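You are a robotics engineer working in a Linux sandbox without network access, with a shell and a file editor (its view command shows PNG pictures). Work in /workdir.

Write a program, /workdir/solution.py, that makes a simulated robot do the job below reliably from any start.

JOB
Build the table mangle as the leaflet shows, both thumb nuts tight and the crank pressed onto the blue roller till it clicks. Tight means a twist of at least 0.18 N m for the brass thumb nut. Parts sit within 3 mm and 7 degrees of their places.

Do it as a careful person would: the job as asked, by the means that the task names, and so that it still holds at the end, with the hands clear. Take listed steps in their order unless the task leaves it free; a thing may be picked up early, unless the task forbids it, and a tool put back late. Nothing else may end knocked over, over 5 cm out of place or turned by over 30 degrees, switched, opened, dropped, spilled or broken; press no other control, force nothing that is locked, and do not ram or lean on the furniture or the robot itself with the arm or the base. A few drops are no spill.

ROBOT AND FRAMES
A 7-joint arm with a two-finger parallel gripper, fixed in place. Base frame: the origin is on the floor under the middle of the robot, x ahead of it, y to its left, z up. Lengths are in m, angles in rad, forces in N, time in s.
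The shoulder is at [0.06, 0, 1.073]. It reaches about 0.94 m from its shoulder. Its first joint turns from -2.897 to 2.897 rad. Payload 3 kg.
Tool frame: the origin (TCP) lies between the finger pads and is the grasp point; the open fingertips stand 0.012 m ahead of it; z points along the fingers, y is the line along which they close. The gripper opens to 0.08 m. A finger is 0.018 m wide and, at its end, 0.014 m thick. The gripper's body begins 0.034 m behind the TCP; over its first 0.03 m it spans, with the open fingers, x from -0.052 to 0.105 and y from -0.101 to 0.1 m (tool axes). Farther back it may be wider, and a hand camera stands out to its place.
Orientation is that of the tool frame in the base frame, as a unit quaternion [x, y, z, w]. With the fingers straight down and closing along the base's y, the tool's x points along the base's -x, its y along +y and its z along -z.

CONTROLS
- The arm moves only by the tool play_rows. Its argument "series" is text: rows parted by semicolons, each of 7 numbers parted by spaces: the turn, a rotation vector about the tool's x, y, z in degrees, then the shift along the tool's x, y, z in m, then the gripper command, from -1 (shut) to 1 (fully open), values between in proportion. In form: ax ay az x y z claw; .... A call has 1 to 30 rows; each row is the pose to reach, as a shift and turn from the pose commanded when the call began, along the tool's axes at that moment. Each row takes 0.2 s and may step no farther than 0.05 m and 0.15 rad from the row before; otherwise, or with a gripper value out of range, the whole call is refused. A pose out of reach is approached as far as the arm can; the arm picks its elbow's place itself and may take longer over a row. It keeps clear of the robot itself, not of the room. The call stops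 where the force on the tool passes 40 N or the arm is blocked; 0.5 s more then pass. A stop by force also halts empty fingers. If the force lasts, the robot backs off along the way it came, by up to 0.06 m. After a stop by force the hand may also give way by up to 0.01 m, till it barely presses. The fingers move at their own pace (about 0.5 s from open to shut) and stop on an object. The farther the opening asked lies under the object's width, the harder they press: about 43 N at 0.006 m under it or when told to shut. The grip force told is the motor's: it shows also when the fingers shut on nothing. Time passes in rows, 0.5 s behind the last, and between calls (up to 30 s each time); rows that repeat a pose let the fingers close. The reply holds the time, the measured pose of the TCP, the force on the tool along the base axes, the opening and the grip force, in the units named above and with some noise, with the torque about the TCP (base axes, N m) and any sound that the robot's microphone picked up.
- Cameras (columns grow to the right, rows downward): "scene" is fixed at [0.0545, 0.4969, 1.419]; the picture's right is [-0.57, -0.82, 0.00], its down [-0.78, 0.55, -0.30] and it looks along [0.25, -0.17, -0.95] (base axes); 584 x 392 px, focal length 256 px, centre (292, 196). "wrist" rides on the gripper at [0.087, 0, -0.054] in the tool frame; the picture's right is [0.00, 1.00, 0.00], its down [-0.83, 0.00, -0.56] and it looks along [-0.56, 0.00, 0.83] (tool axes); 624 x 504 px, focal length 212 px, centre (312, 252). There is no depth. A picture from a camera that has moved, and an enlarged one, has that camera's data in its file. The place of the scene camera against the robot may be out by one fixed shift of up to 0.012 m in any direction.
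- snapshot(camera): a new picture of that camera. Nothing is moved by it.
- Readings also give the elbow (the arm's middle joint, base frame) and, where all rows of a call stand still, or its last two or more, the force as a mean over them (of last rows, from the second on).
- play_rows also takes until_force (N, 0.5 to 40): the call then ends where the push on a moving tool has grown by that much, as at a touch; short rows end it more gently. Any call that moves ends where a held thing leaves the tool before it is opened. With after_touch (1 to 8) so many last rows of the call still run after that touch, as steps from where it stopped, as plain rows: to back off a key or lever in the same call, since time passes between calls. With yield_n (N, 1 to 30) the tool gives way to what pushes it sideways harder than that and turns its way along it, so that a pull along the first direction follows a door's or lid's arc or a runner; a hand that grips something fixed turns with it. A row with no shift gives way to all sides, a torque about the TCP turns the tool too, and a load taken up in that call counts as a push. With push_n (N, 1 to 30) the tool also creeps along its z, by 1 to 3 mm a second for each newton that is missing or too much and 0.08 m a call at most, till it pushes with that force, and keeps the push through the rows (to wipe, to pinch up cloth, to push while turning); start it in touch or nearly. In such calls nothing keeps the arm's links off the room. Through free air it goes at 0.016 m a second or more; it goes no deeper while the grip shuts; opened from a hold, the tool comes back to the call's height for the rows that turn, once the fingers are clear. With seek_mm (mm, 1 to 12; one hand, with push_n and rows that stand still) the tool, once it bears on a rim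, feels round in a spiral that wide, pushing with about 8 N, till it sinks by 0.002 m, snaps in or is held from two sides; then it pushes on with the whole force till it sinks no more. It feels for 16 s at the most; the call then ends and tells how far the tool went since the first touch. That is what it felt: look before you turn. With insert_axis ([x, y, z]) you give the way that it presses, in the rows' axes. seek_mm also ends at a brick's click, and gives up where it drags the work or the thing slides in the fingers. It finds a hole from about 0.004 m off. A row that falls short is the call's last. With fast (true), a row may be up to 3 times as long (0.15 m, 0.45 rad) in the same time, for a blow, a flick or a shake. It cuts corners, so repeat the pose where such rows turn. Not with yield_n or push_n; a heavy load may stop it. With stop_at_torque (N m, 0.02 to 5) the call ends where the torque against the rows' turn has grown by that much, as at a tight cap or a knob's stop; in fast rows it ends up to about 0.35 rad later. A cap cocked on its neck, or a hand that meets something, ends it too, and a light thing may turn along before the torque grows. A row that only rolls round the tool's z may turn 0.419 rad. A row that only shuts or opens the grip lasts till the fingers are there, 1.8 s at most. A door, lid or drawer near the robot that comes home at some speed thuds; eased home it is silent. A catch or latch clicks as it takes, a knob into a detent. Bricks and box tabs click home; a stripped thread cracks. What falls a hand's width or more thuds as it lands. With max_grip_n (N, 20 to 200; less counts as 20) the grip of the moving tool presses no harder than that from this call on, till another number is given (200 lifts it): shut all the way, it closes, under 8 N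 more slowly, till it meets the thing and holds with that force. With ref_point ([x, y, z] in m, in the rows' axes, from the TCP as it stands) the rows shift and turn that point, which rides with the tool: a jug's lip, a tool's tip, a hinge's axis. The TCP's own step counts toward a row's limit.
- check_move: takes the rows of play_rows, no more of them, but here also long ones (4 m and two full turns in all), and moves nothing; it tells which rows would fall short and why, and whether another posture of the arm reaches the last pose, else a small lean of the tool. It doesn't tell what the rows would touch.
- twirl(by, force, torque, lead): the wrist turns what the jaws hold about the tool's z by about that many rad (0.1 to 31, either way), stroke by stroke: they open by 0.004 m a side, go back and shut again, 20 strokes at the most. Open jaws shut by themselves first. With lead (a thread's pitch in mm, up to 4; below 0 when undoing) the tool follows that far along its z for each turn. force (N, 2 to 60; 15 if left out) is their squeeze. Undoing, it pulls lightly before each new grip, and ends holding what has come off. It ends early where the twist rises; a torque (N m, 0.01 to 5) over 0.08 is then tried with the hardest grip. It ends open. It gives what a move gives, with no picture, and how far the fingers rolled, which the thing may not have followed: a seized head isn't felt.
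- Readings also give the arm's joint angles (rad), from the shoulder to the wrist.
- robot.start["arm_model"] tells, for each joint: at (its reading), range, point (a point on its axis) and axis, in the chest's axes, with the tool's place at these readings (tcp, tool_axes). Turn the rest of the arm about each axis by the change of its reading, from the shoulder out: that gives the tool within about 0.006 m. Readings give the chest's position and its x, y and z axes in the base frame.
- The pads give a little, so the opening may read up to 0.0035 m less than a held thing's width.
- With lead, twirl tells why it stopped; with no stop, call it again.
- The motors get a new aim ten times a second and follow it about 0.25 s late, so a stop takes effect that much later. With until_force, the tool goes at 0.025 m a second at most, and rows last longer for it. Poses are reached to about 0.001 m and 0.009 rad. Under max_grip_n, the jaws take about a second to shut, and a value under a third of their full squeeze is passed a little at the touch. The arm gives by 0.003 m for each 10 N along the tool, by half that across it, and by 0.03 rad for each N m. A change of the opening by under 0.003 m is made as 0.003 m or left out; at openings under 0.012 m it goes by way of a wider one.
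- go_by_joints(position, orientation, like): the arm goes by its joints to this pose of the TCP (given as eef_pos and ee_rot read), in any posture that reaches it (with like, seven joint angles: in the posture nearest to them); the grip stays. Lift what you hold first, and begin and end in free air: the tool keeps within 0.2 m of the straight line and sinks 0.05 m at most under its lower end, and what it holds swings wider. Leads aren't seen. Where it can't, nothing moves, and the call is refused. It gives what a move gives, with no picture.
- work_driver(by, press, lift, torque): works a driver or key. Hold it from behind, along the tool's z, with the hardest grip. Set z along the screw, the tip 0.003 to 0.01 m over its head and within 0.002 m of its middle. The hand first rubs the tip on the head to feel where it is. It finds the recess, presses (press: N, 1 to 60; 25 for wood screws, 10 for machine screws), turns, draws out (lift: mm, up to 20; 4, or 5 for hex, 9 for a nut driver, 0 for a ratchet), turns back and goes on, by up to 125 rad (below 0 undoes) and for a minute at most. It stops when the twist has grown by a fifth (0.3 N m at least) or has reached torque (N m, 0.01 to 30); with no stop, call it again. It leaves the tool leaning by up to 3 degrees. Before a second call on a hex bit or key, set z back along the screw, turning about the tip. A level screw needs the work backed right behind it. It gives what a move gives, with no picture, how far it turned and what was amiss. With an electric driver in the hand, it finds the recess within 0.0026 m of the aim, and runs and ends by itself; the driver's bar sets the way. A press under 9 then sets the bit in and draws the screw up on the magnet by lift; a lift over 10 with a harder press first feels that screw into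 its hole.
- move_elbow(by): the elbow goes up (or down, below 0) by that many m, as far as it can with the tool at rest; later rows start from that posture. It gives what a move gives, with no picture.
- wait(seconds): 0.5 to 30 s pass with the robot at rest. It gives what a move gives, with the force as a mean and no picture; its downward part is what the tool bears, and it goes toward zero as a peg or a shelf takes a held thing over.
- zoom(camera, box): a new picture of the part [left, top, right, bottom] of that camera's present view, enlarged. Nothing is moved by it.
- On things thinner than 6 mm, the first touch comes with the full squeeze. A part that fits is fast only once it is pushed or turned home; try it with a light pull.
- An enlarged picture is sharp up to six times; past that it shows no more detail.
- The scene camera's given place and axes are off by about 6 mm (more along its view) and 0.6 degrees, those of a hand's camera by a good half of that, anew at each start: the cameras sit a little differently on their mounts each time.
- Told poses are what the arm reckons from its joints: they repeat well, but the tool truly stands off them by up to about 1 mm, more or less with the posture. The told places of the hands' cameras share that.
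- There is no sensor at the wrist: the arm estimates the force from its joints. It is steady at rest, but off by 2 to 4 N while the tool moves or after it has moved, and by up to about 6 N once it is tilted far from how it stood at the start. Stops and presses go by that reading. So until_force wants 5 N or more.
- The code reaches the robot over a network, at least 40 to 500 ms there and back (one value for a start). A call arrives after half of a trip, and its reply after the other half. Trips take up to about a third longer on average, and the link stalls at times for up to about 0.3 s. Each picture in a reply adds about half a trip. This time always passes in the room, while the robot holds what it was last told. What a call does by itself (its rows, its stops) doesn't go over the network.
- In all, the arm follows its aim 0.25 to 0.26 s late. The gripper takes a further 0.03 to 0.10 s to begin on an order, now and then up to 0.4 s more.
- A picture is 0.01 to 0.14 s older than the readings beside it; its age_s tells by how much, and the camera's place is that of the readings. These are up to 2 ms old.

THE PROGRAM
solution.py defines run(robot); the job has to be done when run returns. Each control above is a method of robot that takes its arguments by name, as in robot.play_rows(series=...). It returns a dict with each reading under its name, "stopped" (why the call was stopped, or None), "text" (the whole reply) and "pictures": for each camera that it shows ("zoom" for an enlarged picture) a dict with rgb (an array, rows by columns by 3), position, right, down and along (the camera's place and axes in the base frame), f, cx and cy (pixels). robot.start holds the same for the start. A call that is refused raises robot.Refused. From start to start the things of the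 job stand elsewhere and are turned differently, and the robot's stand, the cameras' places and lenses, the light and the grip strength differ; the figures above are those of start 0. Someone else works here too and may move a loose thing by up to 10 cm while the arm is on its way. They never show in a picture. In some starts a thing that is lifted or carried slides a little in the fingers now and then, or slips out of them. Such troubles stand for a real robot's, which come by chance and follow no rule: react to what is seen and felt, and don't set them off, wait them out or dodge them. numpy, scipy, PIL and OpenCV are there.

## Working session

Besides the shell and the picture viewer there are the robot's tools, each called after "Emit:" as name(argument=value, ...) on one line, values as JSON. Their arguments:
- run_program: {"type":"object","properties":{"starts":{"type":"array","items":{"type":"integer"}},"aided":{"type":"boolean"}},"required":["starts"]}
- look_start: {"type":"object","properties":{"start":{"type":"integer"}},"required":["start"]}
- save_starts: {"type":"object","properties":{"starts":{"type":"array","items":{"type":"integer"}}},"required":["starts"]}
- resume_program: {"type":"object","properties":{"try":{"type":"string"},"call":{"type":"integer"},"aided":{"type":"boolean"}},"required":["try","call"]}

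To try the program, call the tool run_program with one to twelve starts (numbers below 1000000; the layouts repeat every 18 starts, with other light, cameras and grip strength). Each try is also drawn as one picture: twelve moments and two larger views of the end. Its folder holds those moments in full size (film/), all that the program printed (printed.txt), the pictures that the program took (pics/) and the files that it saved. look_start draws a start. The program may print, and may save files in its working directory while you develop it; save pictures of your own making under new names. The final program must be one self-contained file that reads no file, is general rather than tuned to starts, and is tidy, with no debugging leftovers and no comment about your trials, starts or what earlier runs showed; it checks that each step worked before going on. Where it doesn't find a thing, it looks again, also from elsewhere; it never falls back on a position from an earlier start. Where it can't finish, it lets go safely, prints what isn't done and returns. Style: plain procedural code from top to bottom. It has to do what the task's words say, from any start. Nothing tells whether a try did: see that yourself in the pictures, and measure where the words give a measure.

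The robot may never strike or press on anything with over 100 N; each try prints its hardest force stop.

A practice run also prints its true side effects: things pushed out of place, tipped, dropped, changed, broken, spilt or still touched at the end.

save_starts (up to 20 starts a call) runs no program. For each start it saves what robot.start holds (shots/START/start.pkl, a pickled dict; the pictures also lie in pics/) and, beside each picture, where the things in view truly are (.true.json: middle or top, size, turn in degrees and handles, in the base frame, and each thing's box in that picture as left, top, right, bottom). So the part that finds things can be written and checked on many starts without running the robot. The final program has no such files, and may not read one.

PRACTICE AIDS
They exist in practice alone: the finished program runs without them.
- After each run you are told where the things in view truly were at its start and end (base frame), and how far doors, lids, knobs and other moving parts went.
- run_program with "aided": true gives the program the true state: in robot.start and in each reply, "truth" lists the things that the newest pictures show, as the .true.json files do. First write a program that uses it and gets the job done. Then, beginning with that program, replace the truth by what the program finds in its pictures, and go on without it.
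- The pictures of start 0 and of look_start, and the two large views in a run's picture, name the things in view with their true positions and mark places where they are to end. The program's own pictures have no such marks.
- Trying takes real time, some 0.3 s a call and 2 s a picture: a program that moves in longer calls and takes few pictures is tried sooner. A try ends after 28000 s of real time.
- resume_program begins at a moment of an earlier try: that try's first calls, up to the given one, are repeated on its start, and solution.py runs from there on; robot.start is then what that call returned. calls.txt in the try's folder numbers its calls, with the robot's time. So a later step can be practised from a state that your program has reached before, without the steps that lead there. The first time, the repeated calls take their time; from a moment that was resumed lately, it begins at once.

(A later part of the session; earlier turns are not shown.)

```bash
cd /workdir; ls; wc -l src/*.py
```

```text
dev
pics
runs
shots
solution.py
src
src_s10
src_s3
src_s4
src_s5
src_s6
src_s7
src_s8
src_s9
start0
    26 src/00_head.py
   169 src/10_geom.py
   111 src/15_parts.py
    79 src/20_kin.py
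   128 src/30_move.py
   169 src/40_see.py
    69 src/45_frame.py
   245 src/50_find.py
   204 src/55_room.py
   130 src/60_look.py
   198 src/65_survey.py
   352 src/70_grip.py
   406 src/80_build.py
  2286 total
```

```bash
cd /workdir; cat src/80_build.py
```

```text
# ---------------------------------------------------------------- putting parts in

TIGHT = 0.18
TWO_WAYS = [np.eye(4), turn(Z, 180)]
ANY_WAY = [turn(Z, yaw) for yaw in range(0, 360, 15)]


def frame_from_here(marks, frame):
    """The frame's pose as the hand's camera sees it round the marks, free of the arm's own errors."""
    view = photo(apply(state.frame, marks * MM), 6)
    screens = placed(state.built) + [(SHAPES[state.held.name], view.tool @ state.held.T)]
    T, share, _ = fit(FRAME, frame, [view], trust(0.7, 0.1), (2.5, 2, 1.5, 1, 0.7, 0.7), screens)
    centre = pose(marks.mean(0) * MM); log('frame here %.2f' % share, g6(inv(state.frame) @ T @ centre, centre)); show(view, FRAME, T)  # dev
    return T if share > 0.4 else frame


def bring_near(step):
    """Carries the held part to where its way in begins, or in front of that, and makes sure of how it lies in the hand.
    Gives the tool's poses at the seat and at the beginning of the way in, both counted from the frame."""
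    held = state.held
    for _ in range(4):
        seat, room = seat_for(held.T, held.width, step, 0.045)
        log('seat room %.1f' % room)  # dev
        if room < 0.5:
            raise Trouble("the hand has no room to put the %s in as it holds it" % step.name)
        seat = seat @ inv(held.T)
        ways_in = [shift(z=mm) @ pose(-step.way * (step.depth + STAND_OFF) * MM) @ seat for mm in range(0, 61, 15)]
        front = state.frame @ pose(step.side * step.aside * MM)
        way_in = next((tool for tool in ways_in if not step.aside or free_room(front @ tool) > 5), ways_in[-1])
        carry_to(front @ way_in, [state.frame @ way_in, state.frame @ seat])
        before = held.T
        look_in_hand()
        if max(distance(before, held.T)) < 2:
            return seat @ before @ inv(held.T), way_in @ before @ inv(held.T)
    raise Trouble("the %s keeps sliding in the fingers" % step.name)


def line_up(step):
    """Brings the held part to its way in and measures it against the frame; gives the tool's pose at the seat."""
    seat, way_in = bring_near(step)
    x, _, z = step.place[:3, 3] / MM
    marks = box((x - 15, x + 15), (-30, 30), (90, 160)) if x else box((-110, 110), (-30, 30), (10, 160))
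    frame = state.frame
    if step.aside:
        frame = frame_from_here(marks if z > 50 else box((-110, 110), (-70, 0), (10, 60)), frame)
        move(frame @ pose(step.side * step.aside * MM) @ way_in)
        state.way_back = frame[:3, :3] @ step.side, state.aim
        if feel(frame @ way_in, -frame[:3, :3] @ step.side, 7) > 2:
            raise Trouble("the %s met something in front of its place" % step.name)
    state.way_back = -state.frame[:3, :3] @ step.way, state.aim
    return frame_from_here(marks, frame) @ seat


def work_in(seated, step, enough):
    """Feels the held part along its way to the seat till it is within so many millimetres. Where it catches, it is
    tried a little to each side, first to the side that it is pushed to."""
    way = state.frame[:3, :3] @ step.way
    sides = np.array([Y, np.cross(step.way, Y)]) @ state.frame[:3, :3].T
    beyond = 0 if step.early else 1.5
    for k, aside in enumerate([(0, 0), (1, 0), (-1, 0), (1.8, 0), (0, 1), (0, -1), (-1.8, 0)]):
        goal = pose((aside @ sides + beyond * way) * MM) @ seated
        if k:
            move(pose(-way * (left + 5) * MM) @ goal, step=5)
        left = feel(goal, way, step.force, max(12, step.depth / 5))
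        if left - beyond < enough:
            log('WENT IN', step.name, k, ((aside @ sides) @ state.frame[:3, :3]).round(1), 'tool x', (state.aim[:3, 0] @ state.frame[:3, :3]).round(1)) if k else None  # dev
            return
        if not k:
            sides *= np.where(sides @ state.force < 0, -1, 1)[:, None]
        move(pose(-way * (left + 5) * MM) @ goal, step=10)
    raise Trouble("the %s did not go in" % step.name)


def lower_in(step):
    """Lets the held part down into its place and leaves it there."""
    work_in(line_up(step), step, 2)
    shelf = step.name == "feed shelf"
    state.built.append(Part(step.name, raised(let_go(5 if shelf else 3).T, -step.early)))
    if shelf:
        back_out(45)
    draw_back()


def twist_after_turn():
    """Turns the tool on clockwise by a little, and gives the twist about the vertical that the arm then feels."""
    play([state.aim @ turn(Z, 4)] * 2)
    return state.reply["ft_torque"][2]


def tighten(over_nut):
    """Twirls the nut under the tool down its stud, then turns it on with the hardest grip till it bears a twist
    well over that asked for. The jaws open right then, before they ride over the nut's corners and push it back."""
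    for _ in range(3):
        for _ in range(4):
            reply = note(state.robot.twirl(by=31, torque=0.3, lead=1))
            state.aim, state.opening = state.tool, state.width
            log('twirl', reply['stopped'], reply.get('fingers rolled'), on_board(state.tool[:3, 3]))  # dev
            if reply["stopped"]:
                break
        move(pose(over_nut, state.aim[:3, :3]) @ turn(Z, np.clip(np.degrees(-0.5 - state.joints[6]), -170, 170)), step=2)
        idle = np.mean([twist_after_turn() for _ in range(6)][1:])
        set_opening(0)
        twists = []
        while len(twists) < 24 and (len(twists) < 3 or np.mean(twists[-3:]) < 1.6 * TIGHT):
            twists.append(twist_after_turn() - idle)
        log('TWIST idle %.2f' % idle, np.round(twists, 2), 'w %.1f' % state.width, state.heard)  # dev
        set_opening(37)
        if np.mean(twists[-3:]) >= 1.6 * TIGHT:
            return True
    return False


def screw_on(step):
    """Sets the held nut on its stud, searching round where it meets the stud's tip, and turns it till it is tight."""
    seated = line_up(step)
    if feel(seated, -Z, 8) > 1.5:
        play([state.aim] * 2, push_n=8, seek_mm=3)
        log('seek', state.reply['stopped'], g6(inv(state.frame) @ state.tool, inv(state.frame) @ seated))  # dev
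    if (state.tool - seated)[2, 3] > 4 * MM:
        raise Trouble("the thumb nut did not go onto its stud")
    state.built.append(Part(step.name, raised(state.tool @ state.held.T, -step.early)))
    state.held = None
    if not tighten(at_height(state.tool, seated[2, 3] - (step.early - 0.5) * MM)[:3, 3]):
        state.faults.append("a thumb nut did not get tight")
    draw_back()


def press_on(step):
    """Slides the held crank onto the blue roller's shaft and presses till it clicks. The roller, which gives way
    to the push, is drawn back to the middle, and the crank is left to sink till it hangs."""
    seated = line_up(step)
    way = state.frame[:3, :3] @ step.way
    state.heard = ""
    work_in(seated, step, 3)
    for _ in range(16):
        if "snap" in state.heard or "click" in state.heard:
            break
        play([pose(way * MM) @ state.aim] * 2)
        log('press', on_board(state.tool[:3, 3]), state.force @ state.frame[:3, :3], state.heard)  # dev
    else:
        raise Trouble("the crank did not click")
    state.built.append(Part(step.name, seated @ state.held.T))
    state.held, width = None, state.held.width
    play(line(state.aim, pose(way * ((seated - state.aim)[:3, 3] @ way)) @ state.aim, 2))
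    set_opening(width + 6)
    back_out(60)
    note(state.robot.wait(seconds=25))


# ---------------------------------------------------------------- the leaflet's steps

def step_for(name, place, turns, depth, fasten=lower_in, early=0, way=-Z, lean=40, aside=0, side=-Y, force=11):
    """A step: the part's place in the frame, its like turns there, and how far before it the way in begins. The part
    is let go early by so much, and comes to its way in level from a side, from so far aside."""
    seats = [pose(-way * early * MM) @ place @ T for T in turns]
    return SimpleNamespace(name=name, place=place, seats=seats, depth=depth, fasten=fasten, early=early, way=way,
                           lean=lean, aside=aside, side=side, force=force)


STEPS = [
    step_for("gutter", shift(z=12), TWO_WAYS, 16, early=1, aside=75),
    *[step_for("brass bearing", shift(s * UPRIGHT_X, 0, 30), TWO_WAYS, 38, early=67) for s in ENDS],
    step_for("plain roller", shift(z=51), TWO_WAYS, 95),
    step_for("blue roller", shift(z=89), TWO_WAYS[:1], 57),
    *[step_for("black bearing", shift(s * UPRIGHT_X, 0, 96), TWO_WAYS, 39) for s in ENDS],
    *[step_for("spring", shift(s * UPRIGHT_X, 0, 110), ANY_WAY, 25) for s in ENDS],
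    step_for("top bar", shift(z=POST_TOP), TWO_WAYS, 26, aside=70),
    *[step_for("thumb nut", shift(s * UPRIGHT_X, -s * STUD_Y, 142), ANY_WAY, 11, screw_on, early=6, lean=2) for s in ENDS],
    step_for("crank", shift(124.5, 0, 89), [np.eye(4), turn(X, 180)], 18, press_on, way=-X, aside=45, side=X,
             force=8),
    step_for("feed shelf", shift(0, -52, 12), TWO_WAYS, 18, lean=70, aside=48, force=8),
]


def measure(part, step):
    """Looks how a part sits in the frame. Gives its offset from its place in the frame's millimetres and how many
    degrees it is askew, or None where it does not show there."""
    views = [None]
    for _ in range(2):
        views = look_at(centre_of(part), radius_of(part.name) + (22 if part.name in SMALL else 0), part, views[0])
        frame, share = frame_in(views, (4, 3, 2, 1.5, 1, 0.7))
        if share < 0.3 or distance(frame @ step.place, state.frame @ step.place)[0] > 2.5:
            log('frame in doubt %.2f' % share, g6(frame @ step.place, state.frame @ step.place))  # dev
            follow_frame()
            frame, share = frame_in(views, (4, 3, 2, 1.5, 1, 0.7))
        seen = frame @ inv(state.frame)
        screens = [(FRAME, frame)] + [(SHAPES[other.name], seen @ other.T) for other in state.built if other is not part]
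        guesses, belief = [seen @ part.T, frame @ step.place], trust(2, 3)
        if part.name == "crank":
            guesses = [frame @ step.place @ turn(X, angle) for angle in range(-180, 1, 10)]
        elif part.name.endswith("roller"):
            guesses = [frame @ shift(x) @ step.place for x in (-3, 0, 3)]
        elif part.name == "gutter":
            belief = trust((2, 2, 0.3), (0.5, 0.5, 3))
        elif part.name == "spring":
            guesses, belief = [frame @ shift(z=z) @ step.place for z in (0, 10)], trust((2, 2, 0.03), 3)
        T, share, _ = best_fit(SHAPES[part.name], guesses, views, belief, (3, 2, 1.5, 1, 0.7, 0.5), screens)
        built_log(part, step, inv(frame) @ T, share, views, T, frame)  # dev
        if share > 0.45:
            part.T = inv(seen) @ T
            return offset_of(inv(frame) @ T, step)
    return None


def offset_of(T, step):
    point = middle_of(step.name) * (step.name != "crank")
    axes = [0] if step.name == "crank" or step.name.endswith("roller") else [2] if len(step.seats) > 2 else [0, 2]
    askew = max(np.degrees(np.arccos(min(1, abs(T[:3, k] @ step.place[:3, k])))) for k in axes)
    return (apply(T, point) - apply(step.place, point)) / MM, askew


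def grip_in_frame(part, tools, width, opening):
    """Shuts the jaws on a part that is built in, in the roomiest of the tool's poses; gives that pose."""
    tools = [tool for tool in tools if in_reach(tool, tool @ shift(z=-HOVER))]
    tool = max(tools, key=lambda tool: least_room(PALM, tool, standing()), default=None)
    if tool is None or least_room(PALM, tool, standing()) < 0:
        raise Trouble("the hand cannot get at the %s" % part.name)
    state.opening = opening
    travel(tool @ shift(z=-1.5 * HOVER), [tool])
    close_on(tool, -tool[:3, 2], width)
    return tool


def slide_roller(part, mm):
    """Slides a roller along its axis, holding it by its body, or by the crank's hub once that is on."""
    by_hub = any(other.name == "crank" for other in state.built)
    z, width = on_board(part.T[:3, 3])[2], 22 if by_hub else 38
    places = [(-31, 0, 0), (31, 180, 0), (-39, 0, -8), (39, 180, -8)]
    if by_hub:
        places = [(127.5 - mm, yaw, tilt) for yaw, tilt in ((180, 22), (180, 28), (0, -28), (0, -34))]
    grip_in_frame(part, [state.frame @ shift(x, 0, z + 3 * by_hub) @ pointing_down(yaw, tilt) for x, yaw, tilt in places],
                  width, width + 12)
    ease_to(pose(state.frame[:3, 0] * mm * MM) @ state.tool)
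    set_opening(width + 12)
    draw_back()


def off_its_peg(step):
    """Looks straight down on a step's spring. Gives by how many millimetres it stands off its bearing's peg
    along the rollers, or nought where the picture does not tell."""
    top = state.frame @ step.place @ shift(z=24)
    tools = [top @ shift(z=115) @ pointing_down(yaw) @ pose(-CAMERA[:3, 3]) for yaw in range(0, 360, 30)]
    travel(min(tools, key=lambda tool: distance(tool, state.aim)[1] + 1000 * (not in_reach(tool))))
    view = photo(apply(top, box((-12, 12), (-16, 16), (-24, 0)) * MM), 3)
    frame = frame_in([view], (3, 2, 1.5, 1, 0.7))[0]
    rocked = [frame @ step.place @ shift(z=-13) @ turn(X, degrees) @ shift(z=-1) for degrees in (-5, 0, 5)]
    bearing, share, _ = best_fit(SHAPES["black bearing"], rocked, [view], trust((1, 1, 0.05), (0.05, 0.05, 3)),
                                 (1.5, 1, 0.7, 0.5), [(FRAME, frame), (SHAPES["spring"], frame @ step.place)])
    guesses = [bearing @ shift(*offset) for offset in box((-1, 0, 1), (-1, 0, 1), (14,))]
    coil, coil_share, _ = best_fit(TOP_COIL, guesses, [view], trust((2, 2, 0.05), 0.05), (1, 0.7, 0.5, 0.4))
    log('PEG %.2f %.2f' % (share, coil_share), ((inv(bearing) @ coil)[:2, 3] / MM).round(2), 'bearing', g6(inv(frame) @ bearing @ shift(z=14), step.place)[:3], 'coil', (apply(inv(frame) @ coil, [0, 0, .021]) / MM).round(1)); show(view, TOP_COIL, coil); show(view, 'black bearing', bearing, 1)  # dev
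    return (inv(bearing) @ coil)[0, 3] / MM * (min(share, coil_share) > 0.5)


def centre_spring(number):
    """A spring has play on its peg, and so has its bearing in the frame. So that the two do not add up,
    the spring is set in the middle of the peg."""
    spring = state.built[number]
    for _ in range(3):
        off = off_its_peg(STEPS[number])
        if not 0.5 < abs(off) < 2.5:
            return
        x = apply(inv(state.frame), centre_of(spring))[0] / MM
        tool = grip_in_frame(spring, [state.frame @ shift(x, 0, 130) @ pointing_down(yaw) for yaw in (90, -90)], 17.6, 26)
        across = pose(-state.frame[:3, 0] * off * MM)
        ease_to(raised(across @ tool, 1))
        log('CENTRE spring %.1f' % off, g6(inv(state.frame) @ state.tool, inv(state.frame) @ across @ tool))  # dev
        spring.T = across @ spring.T
        set_opening(26)
        draw_back()


def centre_roller(number):
    """A roller has play along its axis and can creep; this keeps it in the middle."""
    part, step = state.built[number], STEPS[number]
    for _ in range(3):
        found = measure(part, step)
        if found is None or abs(found[0][0]) < 1.3:
            return
        log('CENTRE', part.name, found[0])  # dev
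        slide_roller(part, -found[0][0])


def confirm(number):
    """Checks that a step's part sits in its place. One that does not, or turns up elsewhere, counts as loose again."""
    part, step = state.built[number], STEPS[number]
    if step.name.endswith("roller"):
        centre_roller(number)
    if step.name == "spring":
        centre_spring(number)
    found = measure(part, step)
    if sits_well(found, 2.8) or step.fasten is not lower_in:
        return
    lacking = missing().count(step.name)
    state.built.remove(part)
    if found:
        state.loose.append(part)
    else:
        survey()
        if missing().count(step.name) > lacking:
            return state.built.append(part)
    raise Trouble("the %s does not sit as it should" % step.name)


def sits_well(found, mm):
    return found is not None and np.linalg.norm(found[0]) < mm and found[1] < 7


def after_slip(step):
    """A part that slipped out right over its place may have fallen into it, and is looked for there first."""
    part, state.slipped = state.slipped, None
    place = state.frame @ step.place
    if part.name == step.name and np.linalg.norm((part.T - place)[:2, 3]) < 12 * MM:
        if step.fasten is lower_in:
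            state.built.append(Part(step.name, place))
        elif step.fasten is screw_on:
            state.loose.append(Part(step.name, raised(place, step.early)))


def carry_out(number):
    """One step of the leaflet, tried again where something goes wrong."""
    step = STEPS[number]
    checkpoint(); log('=====', number, step.name)  # dev
    for _ in range(8):
        try:
            draw_back()
            if state.slipped:
                after_slip(step)
            if len(state.built) == number:
                mishaps = state.held.mishaps if state.held else 0
                if state.held and (mishaps > 1 or state.held.name != step.name):
                    put_down()
                if mishaps:
                    follow_frame()
                if not state.held:
                    if step.name == "black bearing":
                        centre_roller(BLUE_ROLLER)
                    fetch(step)
                step.fasten(step)
            return confirm(number)
        except (Trouble, state.robot.Refused) as trouble:
            print("Trying again: %s." % trouble)
            if state.held:
                state.held.mishaps += 1
            log('TROUBLE', trouble); checkpoint()  # dev
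    raise Trouble("the %s could not be fitted" % step.name)


BLUE_ROLLER = 4


def inspect():
    """A last look at all that is built."""
    centre_roller(BLUE_ROLLER)
    for part, step in zip(state.built, STEPS):
        if not sits_well(measure(part, step), 3):
            state.faults.append("the %s may not sit in its place" % step.name)


def clear_hand():
    """Sets down what is still held, if need be right where the hand is, and takes the hand well away."""
    for attempt in range(4):
        try:
            draw_back()
            if state.held and attempt < 3:
                put_down()
            elif state.held:
                set_down_at(at_height(state.aim, state.board[2, 3]))
            state.opening = FULL_OPENING
            return travel(state.board @ shift(0, -170, 280) @ pointing_down(-90))
        except (Trouble, state.robot.Refused) as trouble:
            print("Trying again: %s." % trouble)
    state.faults.append("the hand could not be taken away")


def begin(robot):
    arm = {key: np.array(value) for key, value in robot.start["arm_model"].items()}
    arm["chest"] = np.array(robot.start["chest position"])
    vars(state).update(robot=robot, arm=arm, shoulder=arm["chest"] + arm["point"][0], mount=np.eye(4),
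                       focal=robot.start["pictures"]["wrist"]["f"], opening=FULL_OPENING, heard="", way_back=None,
                       built=[], loose=[], leaflet=[], held=None, faults=[], surveys=0, unfound=None, slipped=None,
                       failed=[])
    note(robot.start)
    state.aim = state.tool


def run(robot):
    robot = Spy(robot)  # dev
    resume(robot) if CP else None  # dev
    if not CP:  # dev
        begin(robot)
    try:
        if not CP:  # dev
            find_frame()
        for number in range(len(state.built), len(STEPS)):
            carry_out(number)
        inspect()
    except (Trouble, robot.Refused) as trouble:
        state.faults.append(str(trouble))
    if state.leaflet:
        clear_hand()
    if len(state.built) < len(STEPS):
        state.faults.append("still to be fitted: " + ", ".join(step.name for step in STEPS[len(state.built):]))
    print("Not done: %s." % "; ".join(state.faults) if state.faults else "The mangle is built.")
    report()  # dev
```

```bash
cd /workdir; cat src/70_grip.py
```

```text
# ---------------------------------------------------------------- taking hold of parts and putting them down

HOVER = 38
STAND_OFF = 10


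def around(count):
    return [turn(Z, 180 * k / count)[:3, 0] for k in range(count)]


def grip_spots(name):
    """Where a part can be gripped from above: (point, line of closing, width, tilts of the tool, cost)."""
    slight, wide = (0, 8, 16, -8, -16, 26), (0, 10, -10, 15, -15, 25, -25, -30, 35, 46)
    if name == "gutter":
        return ([((x, 0, 19.5), Y, 55.4, slight, abs(x) / 10) for x in (0, 20, -20, 39, -39, 47, -47)]
                + [((x, s * 26.5, 17), Y, 3, slight, 20) for s in ENDS for x in (0, 39, -39)]
                + [((s * 90.5, y, 17), X, 3, wide, 20 + abs(y) / 4) for s in ENDS for y in (0, 12, -12)])
    if name.endswith("roller"):
        return [((x, 0, 0), Y, 38, slight, abs(x) / 5) for x in (0, 12, -12, 22, -22, 31, -31, 47, -47)]
    if name == "top bar":
        return ([((x, 0, 22.5), Y, 13.8, slight, abs(x) / 5) for x in (0, 12, -12, 22, -22, 31, -31)]
                + [((x, 0, 4), Y, 58, slight, 30 + abs(x) / 5) for x in (0, 40, -40)]
                + [((x, s * 24, 4), Z, 7.8, slight, 30 + abs(x) / 5) for s in ENDS for x in (0, 40, -40)])
    if name.endswith("bearing"):
        peg = [((0, 0, 28.7), X, 9, (0, 10, -10, 15, -15), 0)] if name == "black bearing" else []
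        return peg + [((0, y, 7), X, 23, wide, abs(y)) for y in (0, 3, -3)] + [((0, 0, 7), Y, 27.8, wide, 12)]
    if name == "spring":
        return [((0, 0, z), axis, 17.2, wide, cost) for z, cost in ((21, 3), (18, 0), (12, 10)) for axis in around(8)]
    if name == "thumb nut":
        return [((0, 0, 10.5), turn(Z, 15)[:3, :3] @ axis, 25, wide, 0) for axis in around(6)]
    if name == "crank":
        return [((x, 0, 0), Y, 22, tilts, 5 - x + cost) for x in (1, 3, 5)
                for tilts, cost in (((-16, -22, -28), 0), ((0, 16, 22, 28), 25))] + [((48, 58, 0), Y, 18.7, wide, 60)]
    return ([((x, 0, 53), Y, 43.8, slight, abs(x) / 5) for x in (0, 30, -30)]
            + [((s * 65, 0, 25), X, 16, wide, 20) for s in ENDS])


def squared_up(held, point, axis):
    """How a part lies in the hand once the jaws have closed on it along an axis through a point."""
    across = held[:3, :3] @ axis
    spot = apply(held, np.array(point) * MM)
    straight = Rotation.align_vectors([Y * np.sign(across[1])], [across])[0].as_matrix()
    return pose(spot * [1, 0, 1], straight) @ pose(-spot) @ held


def grip_at(part, tool, point, axis, width, cost, back=Z):
    return SimpleNamespace(tool=tool, point=point, axis=axis, width=width, cost=cost, back=back,
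                           held=squared_up(inv(tool) @ part.T, point, axis))


def within_reach(grips):
    """Those grips that the arm reaches, the plainest first."""
    if not grips:
        return []
    joints, margins = reach_margins([(grip.tool, raised(grip.tool, HOVER), pose(grip.back * HOVER * MM) @ grip.tool)
                                     for grip in grips])
    margins = margins.reshape(-1, 3).min(1)
    for grip, q, margin in zip(grips, joints[::3], margins):
        grip.cost += abs(q[6] - 0.8) + 30 * max(0, 0.2 - margin)
        for failed in state.failed:
            mm, degrees = distance(grip.tool, failed)
            grip.cost += 30 * (mm < 6) * (int(abs(grip.tool[:3, 1] @ failed[:3, 1]) > 0.95) + int(degrees < 12))
    return sorted((grip for grip, margin in zip(grips, margins) if margin > 0.08), key=lambda grip: grip.cost)


def top_grips(part):
    """Ways to take a part from above as it lies. The hand may go some way with a slope of the line of closing,
    and may roll a little round a roller. The gutter is best measured with the camera over its nearer end."""
    grips = []
    for point, axis, width, tilts, cost in grip_spots(part.name):
        across = part.T[:3, :3] @ axis
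        slope = 90 - tilt_of(across)
        rolls = (0, 4, -4) if part.name.endswith("roller") else {0, np.clip(slope, -20, 20) * (abs(slope) > 8)}
        if part.name == "spring":
            rolls, tilts = (0,) * int(abs(slope) < 12), (0,) if lean_of(part.name, part.T) < 5 and point[2] > 12 else tilts
        for roll, tilt, side in product(rolls, tilts, (90, -90)):
            if abs(slope - roll) < np.degrees(np.arcsin(min(0.55, 13 / width))):
                upright = pose(apply(part.T, np.array(point) * MM)) @ turn(np.cross(across, Z), roll)
                tool = upright @ pointing_down(heading(across) + side, tilt)
                tips = apply(tool, hand_shapes(round(width + (24 if roll else 6)))[0]["corners"])
                rise = max(0, (ground_at(tips, 2) - tips[:, 2]).max() / MM + 2.3)
                awkward = cost + abs(tilt) / 4 + abs(roll) / 2 + abs(slope - roll) / 3 + 4 * max(0, rise - 10)
                if part.name == "gutter" and (part.T[:3, :3] @ point) @ tool[:3, 0] < 0:
                    awkward += 8
                grips.append(grip_at(part, raised(tool, rise), point, axis, width, awkward, upright[:3, 2]))
    return within_reach(grips)


def leg_grips(shelf):
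    """Ways to take the feed shelf by a leg, from the side: in its place the rollers leave no room above it."""
    grips = []
    for side in TWO_WAYS:
        for end in ENDS:
            leg = side @ shift(end * 65, 0, 29)
            tool = leg @ turn(Z, end * 25) @ shift(y=-6) @ pointing_down(90, 62)
            grips.append(grip_at(shelf, shelf.T @ tool, leg[:3, 3] / MM, tool[:3, 1], 16, 0, -(shelf.T @ tool)[:3, 2]))
    return within_reach(grips)


def pick_room(part, grip):
    """Sets how far the jaws open for a grip, and gives the hand's clearance on the way in to it.
    A grip from which the part does not show well counts as tighter."""
    tools = [pose(grip.back * mm * MM) @ grip.tool for mm in (0, 12, HOVER)]
    room, grip.opening = max((min(play, *(hand_room(tool, grip.width + 2 * play, part) for tool in tools)),
                              grip.width + 2 * play) for play in (7, 4))
    fingers = hand_shapes(round(grip.opening))[1]
    if room < 1 or min(least_room(fingers, tool, placed([part])) for tool in tools) < 0:
        return 0
    if least_room(hand_shapes(round(grip.width))[1], grip.tool, standing(part)) < 0.5 or not approachable(tools[-1]):
        return 0
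    return max(min(room, 2), room - 8 * (1 - in_sight(some_points(part), grip.tool, part)))


def best_of(options, room_for, enough):
    """The option with the least cost, where each millimetre of room short of enough costs dearly."""
    best, least = None, np.inf
    for option in sorted(options, key=lambda option: option.cost):
        if option.cost >= least:
            break
        room = room_for(option)
        cost = option.cost + 6 * max(0, enough - room)
        if room > 1 and cost < least:
            best, least = option, cost
    return best


def seat_for(held, width, step, play=0.08):
    """The step's place, among its like turns, that leaves the hand most room and the joints some play; and that room."""
    best = None, -1
    backs = [pose(-step.way * step.depth * share * MM) for share in (0, 0.5, 1)]
    backs += [pose((step.side * mm - step.way * STAND_OFF) * MM) @ backs[-1] for mm in (15, 30) if step.aside]
    tools = [[state.frame @ back @ seat @ inv(held) for back in backs] for seat in step.seats]
    joints, margins = reach_margins(tools)
    for seat, path, q, margin in zip(step.seats, tools, joints[::len(backs)], margins.reshape(-1, len(backs))):
        if margin.min() > play and tilt_of(-path[0][:3, 2]) < step.lean:
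            room = min(hand_room(tool, width + 6) for tool in path)
            room = min(room, 12) * min(1, 0.5 + 2 * margin.min()) - 0.1 * abs(q[6] - 0.8)
            best = max(best, (seat, room), key=lambda option: option[1])
    return best


def plan_grip(part, step):
    """A grip in which the part can be put in its place."""
    def room_for(grip):
        room = pick_room(part, grip)
        return min(room + 4, seat_for(grip.held, grip.width, step)[1]) if room > 1.5 else 0

    if lean_of(part.name, part.T) > (5 if part.name in (*SMALL, "feed shelf") else 10):
        return None
    return best_of(leg_grips(part) if part.name == "feed shelf" else top_grips(part), room_for, 9)


def way_down(name, held, width):
    """How to hold the tool to set a held part down on the origin, and what that costs: mainly the lean left over."""
    options = []
    for tilt, roll in product(range(-36, 65, 2), (0, 16, -16) if name == "top bar" else (0,)):
        tool = turn(X, roll) @ pointing_down(0, tilt)
        corners = apply(tool @ held, SHAPES[name]["corners"])
        tool = pose(-np.r_[apply(tool @ held, middle_of(name))[:2], corners[:, 2].min()]) @ tool
        fall = max(0, 1 - apply(tool, hand_shapes(round(width + 10))[1]["corners"])[:, 2].min() / MM,
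                   3 - apply(tool, PALM["corners"])[:, 2].min() / MM)
        options.append((lean_of(name, tool @ held) + 4 * fall + abs(tilt) / 20, raised(tool, fall)))
    return min(options, key=lambda option: option[0])


def plan_shift(part):
    """A grip in which the part can be set down elsewhere, as upright as may be."""
    grips = top_grips(part)
    for grip in grips:
        grip.cost += 1.5 * way_down(part.name, grip.held, grip.width)[0]
    return best_of(grips, lambda grip: pick_room(part, grip), 4)


def check_again(part):
    """A last look from close by, unless a neighbour hides the part. Sets its pose right and tells by how much,
    or forgets it where it is no longer there."""
    if in_sight(some_points(part), state.tool, part) < 0.5:
        return np.eye(4)
    view = photo(extent(part.name, part.T), 5)
    belief = trust((1.5, 1.5, 0.1 if part.name == "spring" else 0.7), (0.5, 0.5, 2))
    T, share, _ = fit(SHAPES[part.name], part.T, [view], belief, screens=standing(part))
    log('hover fit %.2f' % share, g6(T, part.T)); show(view, part.name, T)  # dev
    if share < 0.45 or distance(T, part.T)[0] > 4:
        state.loose.remove(part)
        raise Trouble("the %s is no longer where it was" % part.name)
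    moved, part.T = T @ inv(part.T), T
    return moved


def look_in_hand():
    """Measures how the part lies between the fingers. Once seen there it is taken to stay so,
    unless the picture clearly shows that it has slid or swung."""
    held = state.held
    doubt = trust(0.05, 0.1) if held.seen else trust((1, 1, 0.2), (0.2, 0.2, 1))
    view = photo(extent(held.name, state.tool @ held.T), 8)
    shape, screens = SHAPES[held.name], standing()
    free, reaches = trust((2, 0.2, 2), (0.6, 2, 0.6), view.tool), (3, 2, 1.5, 1, 0.7, 0.5)
    T, share, _ = fit(shape, view.tool @ held.T, [view], doubt, reaches[1:], screens)
    for along, down, swings in ((-3, 0, 3), (0, 3), (-8, 0, 8)), (range(-10, 11, 4), (0, 4, 8, 12), range(-60, 61, 10)):
        guesses = [view.tool @ shift(x, 0, z) @ turn(Y, a) @ held.T for x in along for z in down for a in swings]
        if len(guesses) > 20:
            guesses = sorted(guesses, key=lambda guess: -fit(shape, guess, [view], free, (3, 2))[1])[:8]
        slid = best_fit(shape, guesses, [view], free, reaches, screens)
        log('in hand %.2f/%.2f w %.1f' % (share, slid[1], state.width), g6(inv(view.tool) @ T, held.T), g6(inv(view.tool) @ slid[0], held.T))  # dev
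        if slid[1] > share + 0.14:
            T, share, _ = slid
        if share > 0.55:
            break
    show(view, held.name, T)  # dev
    if share < 0.35:
        raise Trouble("the %s does not lie in the hand as it should" % held.name)
    held.T, held.seen = inv(view.tool) @ T, True


def close_on(tool, back, width):
    """Feels the open hand in to a pose and shuts it on something of that width."""
    state.way_back = back, state.aim
    move(pose(back * (HOVER - 8) * MM) @ tool, step=15)
    left = feel(tool, -back, 8, HOVER)
    if left > 5:
        raise Trouble("the fingers met something on their way in")
    if state.reply["stopped"]:
        move(pose(back * 1.5 * MM) @ state.aim)
    opening = state.opening
    set_opening(0)
    log('gripped w %.1f of %.1f F' % (state.width, width), state.force.round(1), g6(state.tool, tool))  # dev
    if not -4 < state.width - width < 2.5:
        set_opening(opening)
        raise Trouble("the jaws did not close on the part as they should")


def pick(part, grip):
    log('grip', part.name, np.round(grip.point), grip.axis, 'tilt %.0f' % np.degrees(np.arcsin(grip.tool[2, 0])), grip.opening)  # dev
    state.opening = grip.opening
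    travel(pose(grip.back * HOVER * MM) @ grip.tool, [grip.tool, raised(grip.tool, 1.5 * HOVER)])
    state.failed.append(check_again(part) @ grip.tool)
    close_on(state.failed[-1], grip.back, grip.width)
    state.failed.clear()
    state.loose.remove(part)
    state.held = SimpleNamespace(name=part.name, width=grip.width, mishaps=0, seen=False,
                                 T=squared_up(inv(state.tool) @ part.T, grip.point, grip.axis))
    state.way_back = Z, raised(state.aim, HOVER)
    if in_sight(some_points(part), state.tool) > 0.7:
        look_in_hand()
    draw_back()


def let_go(play=3):
    """Opens the jaws a little; gives the part as it was left."""
    held, state.held = state.held, None
    part = Part(held.name, state.tool @ held.T)
    set_opening(held.width + 2 * play)
    return part


def levelled(name, T):
    """A part as it comes to rest on the board when it is let go in a pose."""
    T = right_way_up(name, T)
    up = T[:3, 2] * (np.sign(T[2, 2]) if name == "crank" else 1)
    R = Rotation.align_vectors([Z], [up])[0].as_matrix() if lean_of(name, T) < 45 else np.eye(3)
    return resting(name, pose(R=R) @ T, apply(T, middle_of(name)))


def free_places(held):
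    """Tool poses that set the held part down on a free spot of the board, the handiest first."""
    drop = way_down(held.name, held.T, held.width)[1]
    spots = apply(state.board, box(range(-350, 420, 30), range(-240, 0, 30), (0,)) * MM)
    taken = np.vstack([apply(T, shape["skin"][::5]) for shape, T in standing()])
    room = np.array([np.linalg.norm(taken[:, :2] - spot[:2], axis=1).min() / MM for spot in spots])
    tools = np.array([pose(spot) @ turn(Z, yaw) @ drop for spot in spots[room > 40] for yaw in range(0, 360, 30)])
    joints, margins = reach_margins(tools)
    costs = (np.linalg.norm(tools[:, :2, 3] - state.aim[:2, 3], axis=1) / MM / 8 + 5 * np.abs(joints[:, 6] - 0.8)
             - 100 * np.minimum(margins, 0.35) - np.repeat(np.minimum(room[room > 40], 40 + 1.3 * radius_of(held.name)), 12))
    return [tools[k] for k in np.argsort(costs) if margins[k] > 0.1]


def spot_for(held):
    """Where to set the held part down: if it can be, so that it can be taken to its place from there."""
    step = next(step for step in STEPS if step.name == held.name)
    hand = [PALM, hand_shapes(round(held.width + 10))[1]]
    fair = []
    for tool in free_places(held):
        part = Part(held.name, levelled(held.name, tool @ held.T))
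        if (all(distance(tool, failed)[0] > 50 for failed in state.failed)
                and ground_at(extent(part.name, part.T)).min() == state.board[2, 3] and in_reach(raised(tool, 2 * HOVER))
                and least_room(SHAPES[part.name], part.T, standing()) > 18
                and all(least_room(shape, tool, standing()) > 10 for shape in hand) and approachable(raised(tool, 20))
                and keeps_clear(raised(tool, 160), [raised(tool, 20)], 7)):
            state.loose.append(part)
            handy = lean_of(part.name, part.T) > 45 or plan_grip(part, step)
            state.loose.remove(part)
            if handy:
                return tool
            fair.append(tool)
            if len(fair) > 40:
                break
    if not fair:
        raise Trouble("there is no free spot for the %s" % held.name)
    return fair[0]


def set_down_at(tool):
    """Lowers the held part toward a pose of the tool till it stands, and leaves it there."""
    state.way_back = Z, state.aim
    feel(tool, -Z, 7, HOVER)
    part = let_go(5)
    state.loose.append(Part(part.name, levelled(part.name, part.T)))
    back_out(HOVER)


def put_down():
    tool = spot_for(state.held)
    log('put down', state.held.name, on_board(tool[:3, 3]), 'tilt %.0f' % np.degrees(np.arcsin(tool[2, 0])), 'lean %.0f' % lean_of(state.held.name, tool @ state.held.T))  # dev
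    state.failed.append(tool)
    travel(raised(tool, 20), [tool, tool @ shift(z=-HOVER)])
    state.failed.clear()
    set_down_at(tool)


def in_the_way(part):
    """A neighbour without which the part could be taken."""
    others = [other for other in state.loose if other is not part]
    for other in sorted(others, key=lambda other: np.linalg.norm(centre_of(other) - centre_of(part)))[:5]:
        state.loose.remove(other)
        grip = plan_shift(part)
        state.loose.append(other)
        if grip and plan_shift(other):
            return other
    raise Trouble("the hand cannot get at the %s" % part.name)


def fetch(step):
    """Finds a part for the step and takes it; one that lies badly, or is in the way, is first set down elsewhere."""
    for _ in range(6):
        if missing() != state.unfound or all(part.name != step.name for part in state.loose):
            survey()
        parts = [part for part in state.loose if part.name == step.name]
        if not parts:
            raise Trouble("no %s was found" % step.name)
        part = min(parts, key=lambda part: (lean_of(part.name, part.T) // 5, -on_board(centre_of(part))[0]))
        if not locate(part):
            continue
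        if grip := plan_grip(part, step):
            return pick(part, grip)
        if not (grip := plan_shift(part)):
            part = in_the_way(part)
            grip = locate(part) and plan_shift(part)
        if grip:
            pick(part, grip)
            put_down()
    raise Trouble("the %s could not be laid handy" % step.name)
```

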